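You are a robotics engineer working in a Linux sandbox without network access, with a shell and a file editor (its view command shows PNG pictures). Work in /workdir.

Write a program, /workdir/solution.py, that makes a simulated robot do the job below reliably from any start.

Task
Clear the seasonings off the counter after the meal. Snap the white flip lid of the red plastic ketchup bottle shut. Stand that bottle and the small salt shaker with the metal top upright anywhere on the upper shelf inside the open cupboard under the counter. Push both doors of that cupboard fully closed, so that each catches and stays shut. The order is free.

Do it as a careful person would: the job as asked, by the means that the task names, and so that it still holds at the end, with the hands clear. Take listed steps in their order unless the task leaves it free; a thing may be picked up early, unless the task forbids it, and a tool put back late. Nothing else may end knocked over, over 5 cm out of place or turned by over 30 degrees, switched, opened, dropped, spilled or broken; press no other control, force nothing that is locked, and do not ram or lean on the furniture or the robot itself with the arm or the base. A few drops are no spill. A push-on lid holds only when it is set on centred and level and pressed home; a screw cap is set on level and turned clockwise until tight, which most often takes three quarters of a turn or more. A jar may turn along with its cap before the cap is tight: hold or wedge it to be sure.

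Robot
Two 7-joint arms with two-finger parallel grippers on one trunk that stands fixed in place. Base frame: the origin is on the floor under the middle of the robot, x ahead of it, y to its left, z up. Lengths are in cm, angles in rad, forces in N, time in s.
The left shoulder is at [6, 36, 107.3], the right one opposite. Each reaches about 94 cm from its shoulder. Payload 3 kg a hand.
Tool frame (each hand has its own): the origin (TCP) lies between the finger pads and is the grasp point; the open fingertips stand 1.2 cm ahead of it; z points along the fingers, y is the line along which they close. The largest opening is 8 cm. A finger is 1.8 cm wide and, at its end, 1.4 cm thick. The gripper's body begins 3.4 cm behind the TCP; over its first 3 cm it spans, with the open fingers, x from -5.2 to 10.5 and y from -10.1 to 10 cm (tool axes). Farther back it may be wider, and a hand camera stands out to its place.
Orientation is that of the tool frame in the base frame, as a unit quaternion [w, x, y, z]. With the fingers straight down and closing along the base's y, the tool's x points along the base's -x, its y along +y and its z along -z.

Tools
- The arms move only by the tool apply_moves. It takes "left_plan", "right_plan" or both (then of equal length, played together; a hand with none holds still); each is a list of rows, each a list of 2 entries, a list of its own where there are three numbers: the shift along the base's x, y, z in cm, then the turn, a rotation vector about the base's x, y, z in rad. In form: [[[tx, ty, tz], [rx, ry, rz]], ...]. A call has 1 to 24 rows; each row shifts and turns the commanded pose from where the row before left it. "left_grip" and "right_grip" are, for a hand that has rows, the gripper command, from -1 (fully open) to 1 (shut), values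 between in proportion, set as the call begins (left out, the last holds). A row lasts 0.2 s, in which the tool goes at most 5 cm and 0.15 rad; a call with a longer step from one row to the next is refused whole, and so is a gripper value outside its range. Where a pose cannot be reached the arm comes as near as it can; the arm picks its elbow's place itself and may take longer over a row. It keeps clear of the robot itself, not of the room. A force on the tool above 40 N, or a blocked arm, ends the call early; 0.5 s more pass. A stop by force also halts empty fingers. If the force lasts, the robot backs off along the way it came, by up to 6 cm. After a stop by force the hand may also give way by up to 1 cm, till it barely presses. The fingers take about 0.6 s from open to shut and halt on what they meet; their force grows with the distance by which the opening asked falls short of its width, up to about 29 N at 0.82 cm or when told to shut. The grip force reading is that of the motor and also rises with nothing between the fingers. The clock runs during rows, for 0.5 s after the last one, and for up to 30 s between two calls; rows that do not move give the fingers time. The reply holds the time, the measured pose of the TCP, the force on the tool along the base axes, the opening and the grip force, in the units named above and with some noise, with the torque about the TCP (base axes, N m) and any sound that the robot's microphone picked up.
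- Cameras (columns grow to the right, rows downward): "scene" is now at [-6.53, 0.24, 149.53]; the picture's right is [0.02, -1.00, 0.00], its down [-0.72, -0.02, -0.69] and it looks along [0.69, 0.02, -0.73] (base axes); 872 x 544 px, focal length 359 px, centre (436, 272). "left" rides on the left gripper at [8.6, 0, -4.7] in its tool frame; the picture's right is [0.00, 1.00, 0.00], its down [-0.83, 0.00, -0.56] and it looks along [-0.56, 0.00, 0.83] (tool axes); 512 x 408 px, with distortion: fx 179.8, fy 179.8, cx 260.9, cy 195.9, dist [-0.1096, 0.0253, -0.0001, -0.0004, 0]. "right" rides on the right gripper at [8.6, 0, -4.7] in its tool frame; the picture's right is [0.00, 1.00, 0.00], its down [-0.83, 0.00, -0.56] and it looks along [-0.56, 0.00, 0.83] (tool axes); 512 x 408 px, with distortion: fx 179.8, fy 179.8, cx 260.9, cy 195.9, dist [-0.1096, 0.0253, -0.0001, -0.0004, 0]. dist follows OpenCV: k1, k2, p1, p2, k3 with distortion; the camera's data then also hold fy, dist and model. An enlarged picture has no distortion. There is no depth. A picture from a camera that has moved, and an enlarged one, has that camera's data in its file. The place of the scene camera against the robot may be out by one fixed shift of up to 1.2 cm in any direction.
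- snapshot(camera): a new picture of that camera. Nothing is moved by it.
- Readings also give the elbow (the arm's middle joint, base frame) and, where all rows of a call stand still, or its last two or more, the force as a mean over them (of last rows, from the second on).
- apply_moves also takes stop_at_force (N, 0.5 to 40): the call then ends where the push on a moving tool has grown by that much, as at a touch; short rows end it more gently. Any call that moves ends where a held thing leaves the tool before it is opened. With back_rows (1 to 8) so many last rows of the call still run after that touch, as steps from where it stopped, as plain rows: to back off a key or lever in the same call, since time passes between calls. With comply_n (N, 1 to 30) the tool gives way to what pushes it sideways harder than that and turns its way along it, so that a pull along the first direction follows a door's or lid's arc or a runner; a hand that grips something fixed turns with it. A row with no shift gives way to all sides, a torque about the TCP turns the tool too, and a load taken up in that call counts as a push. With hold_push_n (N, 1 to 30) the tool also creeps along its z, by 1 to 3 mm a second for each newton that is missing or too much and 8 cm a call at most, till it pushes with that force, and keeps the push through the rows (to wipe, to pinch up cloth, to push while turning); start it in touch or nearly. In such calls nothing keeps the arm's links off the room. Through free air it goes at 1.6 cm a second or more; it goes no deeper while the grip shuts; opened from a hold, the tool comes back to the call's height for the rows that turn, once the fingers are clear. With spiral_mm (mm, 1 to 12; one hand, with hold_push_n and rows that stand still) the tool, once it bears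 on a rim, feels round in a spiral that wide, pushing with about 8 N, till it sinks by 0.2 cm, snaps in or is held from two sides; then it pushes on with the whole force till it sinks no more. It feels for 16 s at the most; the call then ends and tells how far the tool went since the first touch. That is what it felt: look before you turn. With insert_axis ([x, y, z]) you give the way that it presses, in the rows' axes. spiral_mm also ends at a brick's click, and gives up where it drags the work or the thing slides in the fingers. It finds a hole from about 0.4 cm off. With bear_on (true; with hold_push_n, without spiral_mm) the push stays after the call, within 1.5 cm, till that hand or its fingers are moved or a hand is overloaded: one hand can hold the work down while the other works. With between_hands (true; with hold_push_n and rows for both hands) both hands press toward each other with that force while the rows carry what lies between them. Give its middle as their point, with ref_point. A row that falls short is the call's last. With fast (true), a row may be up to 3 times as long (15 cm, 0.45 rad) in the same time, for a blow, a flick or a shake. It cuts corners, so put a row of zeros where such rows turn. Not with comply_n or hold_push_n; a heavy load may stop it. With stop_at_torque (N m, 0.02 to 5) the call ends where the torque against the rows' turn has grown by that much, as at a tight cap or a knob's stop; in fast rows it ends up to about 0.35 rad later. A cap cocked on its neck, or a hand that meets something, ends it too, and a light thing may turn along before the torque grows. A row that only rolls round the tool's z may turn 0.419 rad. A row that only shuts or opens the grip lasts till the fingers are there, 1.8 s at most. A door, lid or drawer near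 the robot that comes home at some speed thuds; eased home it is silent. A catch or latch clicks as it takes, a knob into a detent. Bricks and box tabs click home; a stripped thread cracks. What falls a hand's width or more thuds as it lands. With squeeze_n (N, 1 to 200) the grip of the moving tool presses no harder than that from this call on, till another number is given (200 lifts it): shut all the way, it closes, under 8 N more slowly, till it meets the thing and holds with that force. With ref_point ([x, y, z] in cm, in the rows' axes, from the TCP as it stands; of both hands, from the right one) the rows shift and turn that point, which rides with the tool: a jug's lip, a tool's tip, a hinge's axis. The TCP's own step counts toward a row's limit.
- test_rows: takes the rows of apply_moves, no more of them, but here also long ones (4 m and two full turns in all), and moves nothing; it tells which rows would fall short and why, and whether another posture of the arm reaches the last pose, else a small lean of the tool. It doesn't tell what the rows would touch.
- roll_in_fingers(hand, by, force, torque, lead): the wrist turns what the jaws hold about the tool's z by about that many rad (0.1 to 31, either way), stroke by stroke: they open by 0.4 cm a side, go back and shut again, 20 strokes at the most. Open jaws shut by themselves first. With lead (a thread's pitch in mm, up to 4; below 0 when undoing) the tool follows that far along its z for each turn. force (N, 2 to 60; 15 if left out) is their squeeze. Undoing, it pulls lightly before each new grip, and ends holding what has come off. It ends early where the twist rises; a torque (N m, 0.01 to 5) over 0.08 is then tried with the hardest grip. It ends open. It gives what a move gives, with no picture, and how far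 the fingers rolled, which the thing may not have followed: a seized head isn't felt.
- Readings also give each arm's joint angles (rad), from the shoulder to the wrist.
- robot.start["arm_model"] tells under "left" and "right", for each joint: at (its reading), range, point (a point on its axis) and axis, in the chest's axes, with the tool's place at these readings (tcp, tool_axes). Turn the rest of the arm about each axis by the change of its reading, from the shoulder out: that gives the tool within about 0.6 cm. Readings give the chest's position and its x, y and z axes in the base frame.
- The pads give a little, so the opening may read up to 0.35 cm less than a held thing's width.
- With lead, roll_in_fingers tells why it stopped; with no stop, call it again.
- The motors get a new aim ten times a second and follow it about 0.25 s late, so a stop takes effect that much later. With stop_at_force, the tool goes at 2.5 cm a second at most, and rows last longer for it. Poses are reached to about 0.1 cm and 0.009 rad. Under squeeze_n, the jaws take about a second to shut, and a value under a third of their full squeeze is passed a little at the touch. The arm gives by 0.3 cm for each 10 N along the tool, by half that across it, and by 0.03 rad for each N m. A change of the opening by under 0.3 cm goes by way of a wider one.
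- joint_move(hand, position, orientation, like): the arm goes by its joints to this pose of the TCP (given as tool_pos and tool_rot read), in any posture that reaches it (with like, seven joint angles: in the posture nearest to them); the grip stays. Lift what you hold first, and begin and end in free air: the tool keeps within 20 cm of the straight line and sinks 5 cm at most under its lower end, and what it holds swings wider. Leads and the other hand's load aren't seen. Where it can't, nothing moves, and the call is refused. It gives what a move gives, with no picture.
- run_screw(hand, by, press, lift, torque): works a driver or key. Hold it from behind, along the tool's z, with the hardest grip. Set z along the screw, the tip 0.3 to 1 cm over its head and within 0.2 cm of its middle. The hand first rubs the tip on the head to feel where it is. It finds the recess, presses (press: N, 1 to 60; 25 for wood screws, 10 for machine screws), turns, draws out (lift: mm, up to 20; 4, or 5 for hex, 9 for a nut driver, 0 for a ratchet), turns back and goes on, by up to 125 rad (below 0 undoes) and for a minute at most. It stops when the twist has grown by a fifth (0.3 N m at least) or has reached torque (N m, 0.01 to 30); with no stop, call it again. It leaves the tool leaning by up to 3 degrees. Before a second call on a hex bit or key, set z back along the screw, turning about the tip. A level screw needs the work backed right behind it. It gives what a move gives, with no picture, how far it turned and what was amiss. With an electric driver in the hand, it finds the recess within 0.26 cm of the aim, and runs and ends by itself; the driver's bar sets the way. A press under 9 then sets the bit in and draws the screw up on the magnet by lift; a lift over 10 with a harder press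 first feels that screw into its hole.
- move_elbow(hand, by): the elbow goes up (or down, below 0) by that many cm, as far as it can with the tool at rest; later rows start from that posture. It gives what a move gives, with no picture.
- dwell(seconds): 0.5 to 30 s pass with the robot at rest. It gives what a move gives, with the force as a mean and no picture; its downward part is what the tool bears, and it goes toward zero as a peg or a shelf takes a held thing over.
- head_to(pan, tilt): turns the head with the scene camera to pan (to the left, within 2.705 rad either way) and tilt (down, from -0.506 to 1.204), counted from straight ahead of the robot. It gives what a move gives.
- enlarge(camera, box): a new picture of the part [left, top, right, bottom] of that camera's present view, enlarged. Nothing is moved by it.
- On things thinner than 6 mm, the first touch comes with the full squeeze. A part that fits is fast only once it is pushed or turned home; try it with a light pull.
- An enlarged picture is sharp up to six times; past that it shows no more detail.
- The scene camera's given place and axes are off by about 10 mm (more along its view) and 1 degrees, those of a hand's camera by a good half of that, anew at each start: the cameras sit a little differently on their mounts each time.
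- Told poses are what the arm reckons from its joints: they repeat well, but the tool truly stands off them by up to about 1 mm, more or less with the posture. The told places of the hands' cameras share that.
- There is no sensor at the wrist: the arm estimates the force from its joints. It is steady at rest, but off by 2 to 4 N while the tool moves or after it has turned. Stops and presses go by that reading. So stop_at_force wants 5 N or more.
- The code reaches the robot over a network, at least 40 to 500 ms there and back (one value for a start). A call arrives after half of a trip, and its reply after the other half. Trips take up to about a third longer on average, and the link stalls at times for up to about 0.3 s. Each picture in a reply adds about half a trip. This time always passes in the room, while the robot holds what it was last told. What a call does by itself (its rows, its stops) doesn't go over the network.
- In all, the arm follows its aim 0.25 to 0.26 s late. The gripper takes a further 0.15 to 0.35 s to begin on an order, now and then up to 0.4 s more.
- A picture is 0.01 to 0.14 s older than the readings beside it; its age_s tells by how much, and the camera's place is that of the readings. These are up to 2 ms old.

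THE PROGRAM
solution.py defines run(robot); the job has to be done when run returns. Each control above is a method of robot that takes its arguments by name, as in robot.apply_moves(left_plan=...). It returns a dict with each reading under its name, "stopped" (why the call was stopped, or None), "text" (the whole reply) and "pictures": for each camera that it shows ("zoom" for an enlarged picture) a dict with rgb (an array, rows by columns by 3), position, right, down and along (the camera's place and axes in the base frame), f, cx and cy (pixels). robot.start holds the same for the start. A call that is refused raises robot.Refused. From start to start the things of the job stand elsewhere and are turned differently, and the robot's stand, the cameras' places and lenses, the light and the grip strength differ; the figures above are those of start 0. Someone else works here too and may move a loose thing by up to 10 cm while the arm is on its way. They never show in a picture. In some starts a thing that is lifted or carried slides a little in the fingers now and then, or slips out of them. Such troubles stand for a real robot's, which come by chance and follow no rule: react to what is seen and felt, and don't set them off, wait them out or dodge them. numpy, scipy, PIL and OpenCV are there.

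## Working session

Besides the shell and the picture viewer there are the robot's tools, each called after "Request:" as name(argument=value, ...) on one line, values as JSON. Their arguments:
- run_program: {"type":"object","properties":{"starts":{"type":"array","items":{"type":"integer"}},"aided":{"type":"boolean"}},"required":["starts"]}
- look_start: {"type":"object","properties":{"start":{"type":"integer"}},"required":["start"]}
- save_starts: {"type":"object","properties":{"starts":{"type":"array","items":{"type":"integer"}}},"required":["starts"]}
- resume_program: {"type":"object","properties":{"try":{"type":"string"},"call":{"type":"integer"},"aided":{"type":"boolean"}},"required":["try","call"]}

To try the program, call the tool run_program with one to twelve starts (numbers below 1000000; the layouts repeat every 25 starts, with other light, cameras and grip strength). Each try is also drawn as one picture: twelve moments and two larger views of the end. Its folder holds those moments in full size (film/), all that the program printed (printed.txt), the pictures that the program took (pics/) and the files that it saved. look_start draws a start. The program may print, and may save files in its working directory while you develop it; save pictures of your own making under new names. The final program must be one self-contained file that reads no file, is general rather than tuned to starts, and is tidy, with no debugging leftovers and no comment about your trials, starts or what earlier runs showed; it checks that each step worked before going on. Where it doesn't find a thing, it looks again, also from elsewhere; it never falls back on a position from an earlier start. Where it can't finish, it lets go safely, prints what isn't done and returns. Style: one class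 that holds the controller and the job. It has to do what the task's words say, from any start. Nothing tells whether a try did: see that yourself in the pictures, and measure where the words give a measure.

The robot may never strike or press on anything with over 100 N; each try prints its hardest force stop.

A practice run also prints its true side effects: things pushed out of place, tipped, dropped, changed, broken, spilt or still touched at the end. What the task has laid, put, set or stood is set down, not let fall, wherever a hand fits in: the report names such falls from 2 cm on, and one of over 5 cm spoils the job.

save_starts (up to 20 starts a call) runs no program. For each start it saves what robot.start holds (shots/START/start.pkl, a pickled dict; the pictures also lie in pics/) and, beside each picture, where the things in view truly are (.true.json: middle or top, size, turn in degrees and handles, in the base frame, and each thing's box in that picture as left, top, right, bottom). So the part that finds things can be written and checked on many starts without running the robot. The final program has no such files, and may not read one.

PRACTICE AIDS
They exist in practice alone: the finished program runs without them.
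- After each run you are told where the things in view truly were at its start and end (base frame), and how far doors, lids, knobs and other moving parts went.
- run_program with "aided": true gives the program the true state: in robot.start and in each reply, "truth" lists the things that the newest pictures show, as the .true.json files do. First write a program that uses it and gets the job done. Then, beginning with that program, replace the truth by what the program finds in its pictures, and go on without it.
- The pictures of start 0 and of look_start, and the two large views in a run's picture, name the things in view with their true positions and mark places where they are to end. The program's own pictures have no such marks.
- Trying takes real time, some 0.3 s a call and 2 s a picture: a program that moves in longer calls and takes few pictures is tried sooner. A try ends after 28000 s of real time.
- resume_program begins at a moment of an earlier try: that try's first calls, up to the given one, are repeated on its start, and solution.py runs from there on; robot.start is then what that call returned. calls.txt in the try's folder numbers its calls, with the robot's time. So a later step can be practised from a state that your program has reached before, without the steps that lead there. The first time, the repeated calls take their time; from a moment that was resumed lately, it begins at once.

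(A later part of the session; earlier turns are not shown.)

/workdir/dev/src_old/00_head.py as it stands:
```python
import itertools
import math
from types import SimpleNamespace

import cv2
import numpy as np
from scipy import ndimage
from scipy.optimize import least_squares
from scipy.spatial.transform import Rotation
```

View /workdir/dev/o.png

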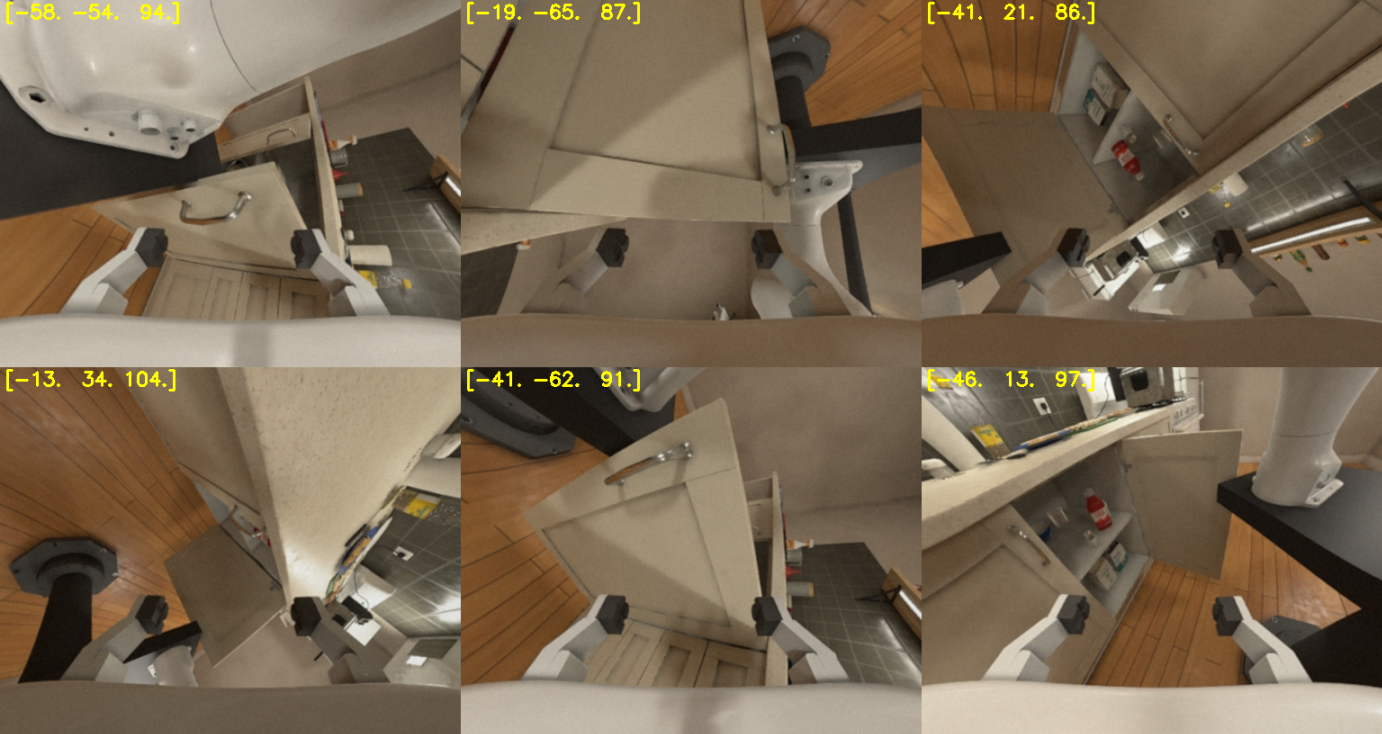

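```bash
cd /workdir && wc -l src/*.py && cat src/00_head.py src/10_arm.py src/20_kitchen.py
```

```text
   12 src/00_head.py
  389 src/10_arm.py
  137 src/20_kitchen.py
  285 src/30_vision.py
  147 src/34_things.py
   44 src/36_clutter.py
  144 src/40_job.py
  160 src/42_look.py
  334 src/44_work.py
  123 src/48_run.py
 1775 total
import itertools
import math
from collections import Counter
from contextlib import contextmanager, suppress
from types import SimpleNamespace

import cv2
import numpy as np
from scipy import ndimage
from scipy.optimize import least_squares
from scipy.spatial.transform import Rotation

# ------------------------------------------------------------------ the robot
HANDS = ("left", "right")
OTHER = {"left": "right", "right": "left"}
SHOULDER = {"left": np.array([6.0, 36.0, 107.3]), "right": np.array([6.0, -36.0, 107.3])}
MIRROR = {"left": np.array([-1.0, 1, -1, 1, -1, 1, -1]), "right": np.ones(7)}
LOW = np.array([-2.862, -1.727, -2.862, 0.105, -2.862, -0.575, -3.647])
HIGH = np.array([2.862, 1.727, 2.862, 3.036, 2.862, 3.124, 2.076])
LINKS = np.array([[0, 0, 0], [0, 0, 0], [0, 0, 31.6], [8.25, 0, 0], [-8.25, 0, 38.4], [0, 0, 0],
                  [-8.8, 0, 10.7], [0, 0, 10.0]])
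STRAIGHT = math.atan2(8.25, 31.6) + math.atan2(8.25, 38.4)      # elbow angle of the stretched arm
LIMIT_GAP, ELBOW_GAP = 0.08, 0.16                               # kept from the stops and from STRAIGHT
CAMERA_AT = np.array([8.6, 0.0, -4.7])
CAMERA_AXES = np.array([[0, 1, 0], [-0.828, 0, -0.5607], [-0.5607, 0, 0.828]]).T
PADS = np.array([[-5.08, 4.84, 10.16], [5.08, 4.84, 10.16]])           # the open fingers' pads in the camera's axes
UP = np.array([0.0, 0.0, 1.0])
CORNERS = np.array(list(itertools.product((-1, 1), repeat=3))) / 1.3
SWING = np.array([75, 75, 45, 55, 25, 28, 11.0])                # cm that the hand may go per rad of each joint
FAR = 8.0                                                       # distances beyond this are all the same
ROOMY, TIGHT = 4.0, 1.0                                         # clearance that is ample, and the least allowed

# Balls that cover the right arm (the left is its mirror image): link, x, y, z, radius.
ARM_BALLS = np.array([
    (0, 0, -3, 0, 6.6), (0, 0, -7.5, 0, 5.8), (0, 0, -1, -9, 6.2), (0, 0, 0, -16, 6.5), (0, 0, 0, -26, 9),
    (1, 0, 3, 0, 6.6), (1, 0, 7.5, 0, 5.8), (1, 0, 3, 7, 6.2), (1, 0, 0.5, 13, 6), (1, 0, 0, 19, 6),
    (2, 1, 0.5, -8, 6), (2, 4.5, 2.5, -3.5, 6), (2, 8.25, 3, 0, 5.9), (2, 8.25, 6, 0, 5.4),
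    (3, 0, -3, 0, 5.9), (3, 0, -6, 0, 5.4), (3, -4.5, -2.5, 4.5, 6), (3, -8.25, 0, 10, 6),
    (4, 0, 0, -23.5, 5.9), (4, 0, 2, -19, 5.2), (4, 0, 5.5, -15, 4.2), (4, 0, 7.7, -10.5, 3.8),
    (4, 0, 8.3, -5.5, 4.2), (4, 0, 8, 0, 5.1), (4, 0, 3.5, 0, 5.1),
    (5, 0, -0.5, 0, 5.1), (5, -4.4, 0, -1, 5), (5, -8.8, 0, -3.8, 4.9), (5, -8.8, 0, 1.5, 4.8),
    (6, 0, 0, -3.9, 5)])
TRUNK_END, FOREARM, WRIST = 10, 18, 23                          # where these parts begin in ARM_BALLS
# Balls that cover the gripper's body and camera, in the tool frame: x, y, z, radius.
HAND_BALLS = np.array([(0, y, z, 2.2) for y in (-8.1, -4.9, -1.6, 1.6, 4.9, 8.1) for z in (-5.4, -8.6)]
                      + [(-4, 0, -5.4, 1.9), (-4, 0, -7.3, 1.9), (9.1, 0, -6.5, 2), (5.5, 0, -7.9, 1.3),
                         (0, 7.2, -12.3, 2.5), (0, -7.2, -12.3, 2.5)])


def finger_balls(gap):
    return np.array([(0, side * (gap / 2 + y), z, r) for side in (-1, 1)
                     for y, z, r in ((0.7, 0.25, 1.0), (1.4, -2.0, 1.25))])


def finger_outline(gap):
    """Balls that cover all that the hand's camera sees of the fingers."""
    return np.array([(0, side * (gap / 2 + y), z, r) for side in (-1, 1)
                     for y, z, r in ((0.6, 0.4, 1.45), (0.9, -0.7, 1.5), (1.5, -1.8, 1.55), (1.3, -2.9, 1.7))])


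def turn(angle, i, j):
    """Rotation matrices that turn axis i toward axis j."""
    angle = np.asarray(angle, float)
    m = np.zeros(angle.shape + (3, 3))
    m[..., 3 - i - j, 3 - i - j] = 1
    m[..., i, i] = m[..., j, j] = np.cos(angle)
    m[..., j, i] = np.sin(angle)
    m[..., i, j] = -m[..., j, i]
    return m


def rot_y(angle):
    return turn(angle, 2, 0)


def rot_z(angle):
    return turn(angle, 0, 1)


def unit(v):
    return v / np.linalg.norm(v, axis=-1, keepdims=True)


def wrap(angle):
    return (angle + np.pi) % (2 * np.pi) - np.pi


def heading(angle):
    return np.stack([np.cos(angle), np.sin(angle), np.zeros_like(angle)], -1)


def bearing(v):
    return np.arctan2(v[..., 1], v[..., 0])


def grid(*axes):
    """All combinations of the given values, one flat array for each."""
    return [a.ravel() for a in np.meshgrid(*axes, indexing="ij")]


def tool_axes(azimuth, pitch, roll):
    """Fingers toward azimuth and down by pitch; roll 0 has the camera below, pi above."""
    return rot_z(azimuth) @ rot_y(np.pi / 2 + pitch) @ rot_z(roll)


def link_frames(hand, q):
    """Origins and axes of the seven links and the tool, for rows of joint angles."""
    q = np.atleast_2d(q) * MIRROR[hand]
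    origin, axes = np.tile(SHOULDER[hand], (len(q), 1)), np.tile(np.eye(3), (len(q), 1, 1))
    origins, frames = [], []
    for j, link in enumerate(LINKS):
        origin = origin + axes @ link
        if j < 7:
            axes = axes @ (rot_y(q[:, j]) if j % 2 else rot_z(q[:, j]))
        origins.append(origin)
        frames.append(axes)
    return np.stack(origins, 1), np.stack(frames, 1)


def tool_poses(hand, q):
    origins, frames = link_frames(hand, q)
    return origins[:, 7], frames[:, 7]


def within_limits(q):
    inside = np.all((q >= LOW + LIMIT_GAP) & (q <= HIGH - LIMIT_GAP), -1)
    return inside & (q[..., 3] >= STRAIGHT + ELBOW_GAP)


def postures(hand, pos, axes, samples=32):
    """Joint angles that reach the tool poses, and the index of the pose that each one reaches."""
    pose = np.repeat(np.arange(len(pos)), samples)
    q7 = np.tile(np.linspace(LOW[6] + 0.15, HIGH[6] - 0.15, samples), len(pos)) * MIRROR[hand][6]
    link6 = axes[pose] @ rot_z(-q7)
    back = SHOULDER[hand] - (pos[pose] - 20.7 * link6[:, :, 2] + 8.8 * link6[:, :, 0])
    upper, lower = np.linalg.norm(LINKS[2] + LINKS[3]), np.linalg.norm(LINKS[4])
    bend = ((back ** 2).sum(1) - upper ** 2 - lower ** 2) / (2 * upper * lower)
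    near = np.abs(bend) < 1
    pose, q7, link6, back = pose[near], q7[near], link6[near], back[near]
    q4 = np.arccos(bend[near]) + STRAIGHT
    in4 = -LINKS[4] - rot_y(-q4) @ (LINKS[2] + LINKS[3])
    in6 = np.einsum("nji,nj->ni", link6, back)
    sine = -in6[:, 1] / in4[:, 0]
    first = np.arcsin(np.clip(sine, -1, 1))
    middle, found, reached = (LOW + HIGH) / 2, [], []
    for q5 in (first, np.pi - first):
        q6 = np.arctan2(in4[:, 0] * np.cos(q5), in4[:, 2]) - np.arctan2(in6[:, 0], in6[:, 2])
        link3 = link6 @ rot_y(-q6) @ rot_z(-q5) @ rot_y(-q4)
        for s in (1, -1):
            q1 = np.arctan2(s * link3[:, 1, 2], s * link3[:, 0, 2])
            q2 = s * np.arccos(np.clip(link3[:, 2, 2], -1, 1))
            q3 = np.arctan2(s * link3[:, 2, 1], -s * link3[:, 2, 0])
            q = wrap(np.stack([q1, q2, q3, q4, q5, q6, q7], 1) * MIRROR[hand] - middle) + middle
            good = (np.abs(sine) < 1) & within_limits(q) & (np.abs(q[:, 2]) < 2.2)
            found.append(q[good])
            reached.append(pose[good])
    return np.vstack(found), np.concatenate(reached)


def jacobian(hand, origins, frames):
    axis = np.stack([frames[:, j, :, 1 if j % 2 else 2] for j in range(7)], 1) * MIRROR[hand][:, None]
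    return np.concatenate([np.cross(axis, origins[:, 7:] - origins[:, :7]), axis], 2).transpose(0, 2, 1)


def converge(hand, q, pos, axes):
    """The joint angles nearest to the rows of q that reach the poses, and which of them do."""
    weight = np.array([1, 1, 1, 30, 30, 30.0])
    for _ in range(6):
        origins, frames = link_frames(hand, q)
        twist = Rotation.from_matrix(axes @ frames[:, 7].transpose(0, 2, 1)).as_rotvec()
        error = np.hstack([pos - origins[:, 7], twist]) * weight
        if np.abs(error).max() < 0.01:
            break
        jac = jacobian(hand, origins, frames) * weight[:, None]
        step = jac.transpose(0, 2, 1) @ np.linalg.solve(jac @ jac.transpose(0, 2, 1) + 0.05 * np.eye(6),
                                                        error[..., None])
        q = q + np.clip(step[..., 0], -0.25, 0.25)
    return q, (np.abs(error).max(1) < 0.1) & within_limits(q)


def upright(hand, q, up):
    """The posture near q in which the tool-frame direction up points upward."""
    for _ in range(8):
        origins, frames = link_frames(hand, q)
        now = frames[0, 7] @ up
        if now[2] > 0.9999:
            break
        jac = np.cross(jacobian(hand, origins, frames)[0, 3:].T, now).T
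        q = q + np.clip(jac.T @ np.linalg.solve(jac @ jac.T + 1e-3 * np.eye(3), UP - now), -0.4, 0.4)
    return q


def arm_balls(hand, q, tool_balls):
    """Centres (postures by balls by 3) and radii of the balls of the arm and of those on its tool."""
    origins, frames = link_frames(hand, q)
    link = ARM_BALLS[:, 0].astype(int)
    local = ARM_BALLS[:, 1:4] * [1, MIRROR[hand][0], 1]
    arm = origins[:, link] + np.einsum("nbij,bj->nbi", frames[:, link], local)
    tool = origins[:, 7:] + tool_balls[:, :3] @ frames[:, 7].transpose(0, 2, 1)
    return np.concatenate([arm, tool], 1).astype(np.float32), np.r_[ARM_BALLS[:, 4], tool_balls[:, 3]]


def block(frame, xs, ys, zs, pad=0.0):
    """An obstacle (centre, half sizes, yaw, padding) from its spans in a frame (x, y, yaw)."""
    centre = rot_z(frame[2]) @ [np.mean(xs), np.mean(ys), np.mean(zs)] + [frame[0], frame[1], 0]
    return [*centre, np.ptp(xs) / 2, np.ptp(ys) / 2, np.ptp(zs) / 2, frame[2], pad]


OWN_BLOCKS = [block((0, 0, 0), *spans) for spans in (
    ((-20, 16.9), (-49, 49), (70, 74)), ((-8, 8), (-8, 8), (0, 70)),
    ((-18, -12), (-3, 3), (74, 145)), ((-22, -3), (-9, 9), (142, 162)))]
ARM_BASE = {hand: block((*SHOULDER[hand][:2], 0), (-2, 0), (0, 0), (74, 112), 13.5) for hand in HANDS}


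def distance_to(blocks, centres, radii):
    """The least distance, FAR at most, between the blocks and each row of balls.

    A block may also be a function that gives the distances of points."""
    least, radii = np.full(len(centres), FAR, np.float32), np.asarray(radii, np.float32)
    for distances in filter(callable, blocks):
        least = np.minimum(least, (distances(centres) - radii).min(1))
    blocks = np.array([b for b in blocks if not callable(b)], np.float32).reshape(-1, 8)

    def gaps(b, points):
        x, y = points[..., 0] - b[..., 0], points[..., 1] - b[..., 1]
        cos, sin = np.cos(b[..., 6]), np.sin(b[..., 6])
        u, v = np.abs(cos * x + sin * y) - b[..., 3], np.abs(cos * y - sin * x) - b[..., 4]
        w = np.abs(points[..., 2] - b[..., 2]) - b[..., 5]
        outside = np.sqrt(np.maximum(u, 0) ** 2 + np.maximum(v, 0) ** 2 + np.maximum(w, 0) ** 2)
        return outside + np.minimum(np.maximum(np.maximum(u, v), w), 0) - b[..., 7]

    for start in range(0, len(centres), 256):
        part = centres[start:start + 256]
        middle = (part.max(0) + part.min(0)) / 2
        spread = np.linalg.norm(part - middle, axis=2).max(0) + radii
        near, ball = np.nonzero(gaps(blocks[:, None], middle) - spread < FAR)
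        if len(near):
            some = least[start:start + 256]
            np.minimum(some, (gaps(blocks[near], part[:, ball]) - radii[ball]).min(1), out=some)
    return least


def self_distance(centres, radii):
    """The least distance of the wrist and tool from the same arm's lower links and forearm."""
    def between(a, b):
        apart = np.linalg.norm(centres[:, a, None] - centres[:, None, b], axis=3)
        return (apart - radii[a, None] - radii[None, b]).min((1, 2))

    tool = slice(len(ARM_BALLS), None)
    return np.minimum(between(slice(WRIST, None), slice(0, TRUNK_END)), between(tool, slice(FOREARM, WRIST)) + 2)


def clearance(hand, q, blocks, tool_balls):
    """How far the arm stays from the blocks, from itself and from the other arm's base in each posture."""
    q, blocks = np.atleast_2d(q), [*blocks, ARM_BASE[OTHER[hand]]]
    result = np.zeros(len(q))
    for start in range(0, len(q), 1024):
        centres, radii = arm_balls(hand, q[start:start + 1024], tool_balls)
        result[start:start + 1024] = np.minimum(distance_to(blocks, centres[:, 5:], radii[5:]),
                                                self_distance(centres, radii))
    return result


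def tool_clearance(pos, axes, blocks, tool_balls):
    """How far the balls on the tool stay from the blocks in each pose."""
    centres = pos[:, None] + tool_balls[:, :3] @ axes.transpose(0, 2, 1)
    return distance_to(blocks, centres.astype(np.float32), tool_balls[:, 3])


def find_route(hand, start, goal, blocks, tool_balls, rng, up=None, margin=3.5, effort=700):
    """Postures from start to goal between which the joints may run straight (RRT-Connect), or None.

    With up, that tool-frame direction is kept pointing upward."""
    ends = np.array([start, goal])
    at_ends = clearance(hand, ends, blocks, tool_balls) - 0.2

    def passable(a, b):
        q = np.linspace(a, b, int(np.abs(b - a) @ SWING / 2.5) + 2)
        away = np.linalg.norm(q[:, None] - ends, axis=2)
        needed = np.minimum(margin, (at_ends + 6 * np.maximum(away - 0.15, 0)).min(1))
        if up is not None:
            lean = np.arccos(np.clip(tool_poses(hand, q)[1][:, 2] @ up, -1, 1))
            if lean.max() > 0.12 + lean[[0, -1]].max():
                return False
        return bool(np.all(clearance(hand, q, blocks, tool_balls) >= needed))

    def grow(tree, target):
        nodes, parents = tree
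        i = int(np.argmin(((np.array(nodes) - target) ** 2).sum(1)))
        for _ in range(12):
            left = np.linalg.norm(target - nodes[i])
            q = target if left < 0.4 else nodes[i] + (target - nodes[i]) * 0.4 / left
            if up is not None and left >= 0.4:
                q = upright(hand, q, up)
            if np.linalg.norm(target - q) > left - 0.05 and q is not target:
                break
            if not (q is target or within_limits(q)) or not passable(nodes[i], q):
                break
            nodes.append(q)
            parents.append(i)
            i = len(nodes) - 1
            if q is target:
                return i, True
        return i, False

    def trace(tree, i):
        return [] if i < 0 else trace(tree, tree[1][i]) + [tree[0][i]]

    if passable(start, goal):
        return [start, goal]
    trees = ([start], [-1]), ([goal], [-1])
    for n in range(effort):
        mine, other = trees[n % 2], trees[1 - n % 2]
        centre = mine[0][rng.integers(len(mine[0]))] if n % 4 < 2 else start + rng.random() * (goal - start)
        target = np.clip(centre + rng.normal(0, 0.25 + 0.6 * rng.random(), 7), LOW + 0.15, HIGH - 0.15)
        i, _ = grow(mine, target if up is None else np.clip(upright(hand, target, up), LOW + 0.15, HIGH - 0.15))
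        j, met = grow(other, mine[0][i])
        if met:
            route = trace(mine, i) + trace(other, j)[-2::-1]
            route = route[::-1] if n % 2 else route
            break
    else:
        return None
    for _ in range(40):                                         # cut corners
        i, j = np.sort(rng.integers(len(route) - 1, size=2))
        a, b = (route[k] + rng.random() * (route[k + 1] - route[k]) for k in (i, j))
        if i < j and passable(a, b):
            route = route[:i + 1] + [a, b] + route[j + 1:]
    kept = [0]
    while kept[-1] < len(route) - 1:
        i = kept[-1]
        kept.append(next(j for j in range(len(route) - 1, i, -1) if j == i + 1 or passable(route[i], route[j])))
    return [route[i] for i in kept]


def strain(q):
    """How near the postures are to a joint's stop or to the stretched arm, from 0 (far) to 1."""
    spare = np.minimum(np.minimum(q - LOW, HIGH - q).min(-1) / 0.4, (q[..., 3] - STRAIGHT) / 0.5)
    return 1 - np.minimum(spare, 1)


def strokes(hand, plan, least, keep=400, start=None):
    """Ways to lead the tool through the poses of a plan's candidates, best first; with start, from that posture.

    The plan holds pos and axes (candidates by steps), the blocks and the tool's balls for each step (scenes),
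    the step that is hardest to reach (key) and a bonus for each candidate."""
    pos, scenes, key = plan.pos, plan.scenes, plan.key
    axes = np.broadcast_to(plan.axes, pos.shape + (3,))
    index = np.flatnonzero((np.linalg.norm(pos - SHOULDER[hand], axis=2).max(1) < 94.5) & (plan.bonus > -FAR))
    room = np.full(len(pos), ROOMY)
    for step, scene in enumerate(scenes):
        room[index] = np.minimum(room[index], tool_clearance(pos[index, step], axes[index, step], *scene))
        index = index[room[index] > least]
    if start is None:
        q, reached = postures(hand, pos[index, key], axes[index, key], 20)
        index = index[reached]
    else:
        q = np.tile(start, (len(index), 1))
    room = np.minimum(room[index], clearance(hand, q, *scenes[key]))
    order = np.argsort(-(room - strain(q) + plan.bonus[index]))
    order = order[room[order] > least]
    seen, rank = {}, np.zeros(len(order))
    for n, i in enumerate(index[order]):
        rank[n] = seen[i] = seen.get(i, -1) + 1
    order = order[np.argsort(np.arange(len(order)) * (1 + rank), kind="stable")[:keep]]
    index, room, way = index[order], room[order], np.repeat(q[order, None], len(scenes), 1)
    for step in [*range(key + 1, len(scenes)), *range(key - 1, -1, -1)]:
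        if len(index):
            before = way[:, step + (1 if step < key else -1)]
            q, good = converge(hand, before, pos[index, step], axes[index, step])
            way[:, step], room = q, np.minimum(room, clearance(hand, q, *scenes[step]))
            good &= (np.abs(q - before).max(1) < 0.7) & (room > least)
            index, room, way = index[good], room[good], way[good]
    merit = room - strain(way).max(1) + plan.bonus[index]
    order = np.argsort(-merit)
    index = index[order]
    return SimpleNamespace(index=index, pos=pos[index], axes=axes[index], q=way[order], room=room[order],
                           merit=merit[order])


def search(hand, make_plan, low, high, rng, count=2500):
    """The best strokes among the plans made from random choices between low and high, refined round the best."""
    choices, kept = rng.uniform(low, high, (count, len(low))), []
    for least, spread in ((-2.0, 0.07), (-0.5, 0.03), (TIGHT, 0.0)):
        ways = strokes(hand, make_plan(*choices.T), least)
        ways.choice = choices[ways.index]
        kept.append(picked(ways, ways.room > TIGHT))
        if not len(ways.q) or np.sum(kept[-1].merit > ROOMY - 0.7) > 40:
            break
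        choices = ways.choice[rng.integers(min(len(ways.q), 50), size=count // 4)]
        choices = np.clip(choices + spread * np.subtract(high, low) * rng.normal(size=choices.shape), low, high)
    return joined(kept)


def joined(parts):
    ways = SimpleNamespace(**{key: np.concatenate([getattr(part, key) for part in parts]) for key in vars(parts[0])})
    return picked(ways, np.argsort(-ways.merit))


def picked(ways, which):
    return SimpleNamespace(**{key: values[which] for key, values in vars(ways).items()})


# ------------------------------------------------------------------ the kitchen and the things
# Kitchen frame: on the floor midway between the cupboard's hinges, x into the cupboard, y to the left.
COUNTER, COUNTER_EDGE, SHELF, SHELF_EDGE, INSIDE = 91.4, -3.8, 52.3, 3.5, 43.7
HINGE, DOOR_WIDTH, DOOR_THICK, DOOR_FOOT, DOOR_TOP = 45.55, 45.4, 1.9, 15.0, 87.3
# For each surface: its front edge, its half width, and the height and overhang allowed for what lies on it.
SURFACES = {COUNTER: (COUNTER_EDGE, 90, 4.0, 0.0), SHELF: (SHELF_EDGE, 41, 10.0, 2.5)}
# The room over each surface in which a thing not yet found may be, and the room that the doors may take up.
ROOM_OVER = {COUNTER: ((-6, 80), (-200, 100), (COUNTER, COUNTER + 26)), SHELF: ((0, 80), (-45, 45), (SHELF, COUNTER))}
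DOOR_ROOM = ((-50, 80), (-52, 52), (0, 90))
DOORS = {"left door": 1, "right door": -1}
AJAR = 0.035                                                    # a door that looks less open is shut
FURNITURE = (((COUNTER_EDGE, 80), (-200, 100), (88.1, COUNTER)), ((2, 12), (-45, 45), (85.5, 88.1)),
             ((SHELF_EDGE, 80), (-45, 45), (0, SHELF)), ((2, 80), (INSIDE, 100), (0, 88)),
             ((2, 80), (-200, -INSIDE), (0, 88)), ((-4.5, 2), (-200, -50), (0, 88)),
             ((52, 80), (-200, 100), (COUNTER, 220)), ((35, 80), (-200, 100), (145, 220)),
             ((-200, 80), (110, 130), (0, 220)))

# For each thing: where the pads take it, what they measure there, and balls (height, radius) that cover it.
THINGS = {
    "bottle": SimpleNamespace(height=20.6, radius=4.1, thickness=4.9, grip_at=18.6, gaps=(3.0, 4.8),
                              pitches=(-0.2, 0.75), least_fit=0.12,
                              balls=((4.1, 4.3), (8, 4.3), (12, 4.3), (16, 2.8))),
    "shaker": SimpleNamespace(height=8.8, radius=2.1, thickness=3.9, grip_at=6.6, gaps=(2.8, 4.6),
                              pitches=(0.25, 1.2), least_fit=0.06,
                              balls=((2, 2.3), (5, 2.3)))}
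CAP_RADIUS, LID_PIVOT, LID_THICK, LID_OPEN = 2.05, 19.7, 0.9, math.radians(100)
PITCH_STEP = 0.06
HOLDING = 1.5                                                   # shut fingers that stay wider hold something
LIFT = 2.5                                                      # how high a thing is carried over a surface
OPEN_HAND = np.vstack([HAND_BALLS, finger_balls(8.0)])
SHUT_HAND = np.vstack([HAND_BALLS, finger_balls(0.0)])
# Points round the shut fingers from their tips backward; the first four are the corners of the tips.
FINGER_POINTS = np.array([(0.9 * x, (1.4 + max(0.0, 0.4 - z) / 2) * y, z) for z in np.arange(1.2, -3, -0.3)
                          for x, y in ((1, 1), (1, -1), (-1, 1), (-1, -1), (1, 0), (-1, 0), (0, 1), (0, -1))])


def placed(frame, points):
    """Points given in a frame (x, y, yaw), in the base frame."""
    return np.asarray(points, float) @ rot_z(frame[2]).T + [frame[0], frame[1], 0]


def within(frame, points):
    """Points given in the base frame, in a frame (x, y, yaw)."""
    return (np.asarray(points, float) - [frame[0], frame[1], 0]) @ rot_z(frame[2])


def door_frame(kitchen, side, angle):
    """The frame on a door's hinge whose x is the way that the door is pushed shut."""
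    return (*placed(kitchen, [0, side * HINGE, 0])[:2], kitchen[2] - side * angle)


def door_blocks(kitchen, side, angle):
    frame = door_frame(kitchen, side, angle)
    return [block(frame, (0, DOOR_THICK), (0, -side * DOOR_WIDTH), (DOOR_FOOT, DOOR_TOP)),
            block(frame, (-4.6, 0), (-side * 41.3, -side * 43.9), (68, 82.5))]


def thing_poses(name, rows, level, lying):
    """Feet and axes of a thing for rows of its middle's x and y and its yaw."""
    kind, axes = THINGS[name], rot_z(rows[:, 2]) @ rot_y(np.pi / 2 * lying)
    middles = np.c_[rows[:, :2], np.full(len(rows), level + (kind.thickness if lying else kind.height) / 2)]
    return middles - axes[:, :, 2] * kind.height / 2, axes


def make_thing(name, row, level, lying=False, lid_open=False):
    """A thing on a level. The yaw in its row is the bearing of the lid's hinge, or of its top if it lies."""
    (foot,), (axes,) = thing_poses(name, np.array([row], float), level, lying)
    return SimpleNamespace(name=name, row=np.array(row), yaw=row[2], foot=foot, axes=axes, level=level, lying=lying,
                           lid_open=lid_open, vouched=False)


def thing_blocks(thing):
    kind, level = THINGS[thing.name], thing.level

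    def post(radius, low, high):
        span = (-0.7 * radius, 0.7 * radius)
        return [block((*thing.row[:2], turned), span, span, (level + low, level + high - 0.2 * radius), 0.2 * radius)
                for turned in (0, np.pi / 4)]

    if thing.lying:
        return [block(thing.row, (-kind.height / 2, kind.height / 2), (-kind.radius, kind.radius),
                      (level, level + kind.thickness))]
    if thing.name == "shaker":
        return post(2.1, 0, 6.5) + post(1.7, 6.5, 8.8)
    lid = block(thing.row, (2.2, 3.0), (-1.4, 1.4), (level + 20, level + 23.3), 0.6)
    body = block(thing.row, (-1, 1), (-2.6, 2.6), (level, level + 14), 1.5)
    return post(CAP_RADIUS, 15, 20.6) + [body] + [lid] * thing.lid_open


def loaded_hand(name, axes):
    """The balls of a hand that holds the thing upright with these tool axes."""
    kind = THINGS[name]
    load = [(*(axes[2] * (height - kind.grip_at)), radius) for height, radius in kind.balls]
    return np.vstack([HAND_BALLS, finger_balls(4.0), load])


def grip_style(pitch, flip):
    """A whole number for the way a hand holds a thing: its pitch in steps, and whether the camera is above."""
    return 2 * np.round(pitch / PITCH_STEP).astype(int) + (flip > 0.5)


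def style_axes(azimuth, style):
    return tool_axes(azimuth, style // 2 * PITCH_STEP, style % 2 * np.pi)


def leading_point(axes, toward):
    """The place on the shut fingers' tips, from the TCP, that leads when they move in a direction."""
    corners = FINGER_POINTS[:4] @ axes.transpose(0, 2, 1)
    ahead = corners @ toward
    weight = np.exp((ahead - ahead.max(1, keepdims=True)) / 0.3)
    point = (corners * weight[..., None]).sum(1) / weight.sum(1, keepdims=True)
    return point + np.outer(ahead.max(1) - point @ toward, toward)


def on_lid(bottle, angle, axes, off=0.0, reach=2.6):
    """TCP places at which the shut fingers stand off the back of the lid when it is open by angle."""
    back = heading(bottle.yaw)
    along, out = UP * math.sin(angle) - back * math.cos(angle), back * math.sin(angle) + UP * math.cos(angle)
    tcp = along * reach - leading_point(axes, -out)
    points = tcp[:, None] + FINGER_POINTS @ axes.transpose(0, 2, 1)
    beyond = np.hypot(points @ along - 2.0, points @ np.cross(along, out)) - CAP_RADIUS
    sunk = (-(points @ out) - 3 * np.maximum(beyond, 0)).max(1)
    return bottle.foot + back * 2.0 + UP * LID_PIVOT + tcp + np.outer(sunk + LID_THICK + off, out)


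def on_door(kitchen, side, angle, radius, height, axes, inner, off=0.0):
    """TCP places at which the shut fingers stand off a door's outer or inner face."""
    frame = door_frame(kitchen, side, angle)
    sign = -1 if inner else 1
    toward = sign * heading(frame[2])
    spot = placed(frame, np.stack([np.full(len(radius), DOOR_THICK * inner), -side * radius, height], 1))
    tcp = spot - leading_point(axes, toward)
    x, y, z = np.moveaxis(within(frame, tcp[:, None] + FINGER_POINTS @ axes.transpose(0, 2, 1)), 2, 0)
    beyond = np.maximum(np.maximum(-side * y - DOOR_WIDTH, z - DOOR_TOP), 0)
    return tcp - np.outer((sign * (x - DOOR_THICK * inner) - 3 * beyond).max(1) + off, toward)
```

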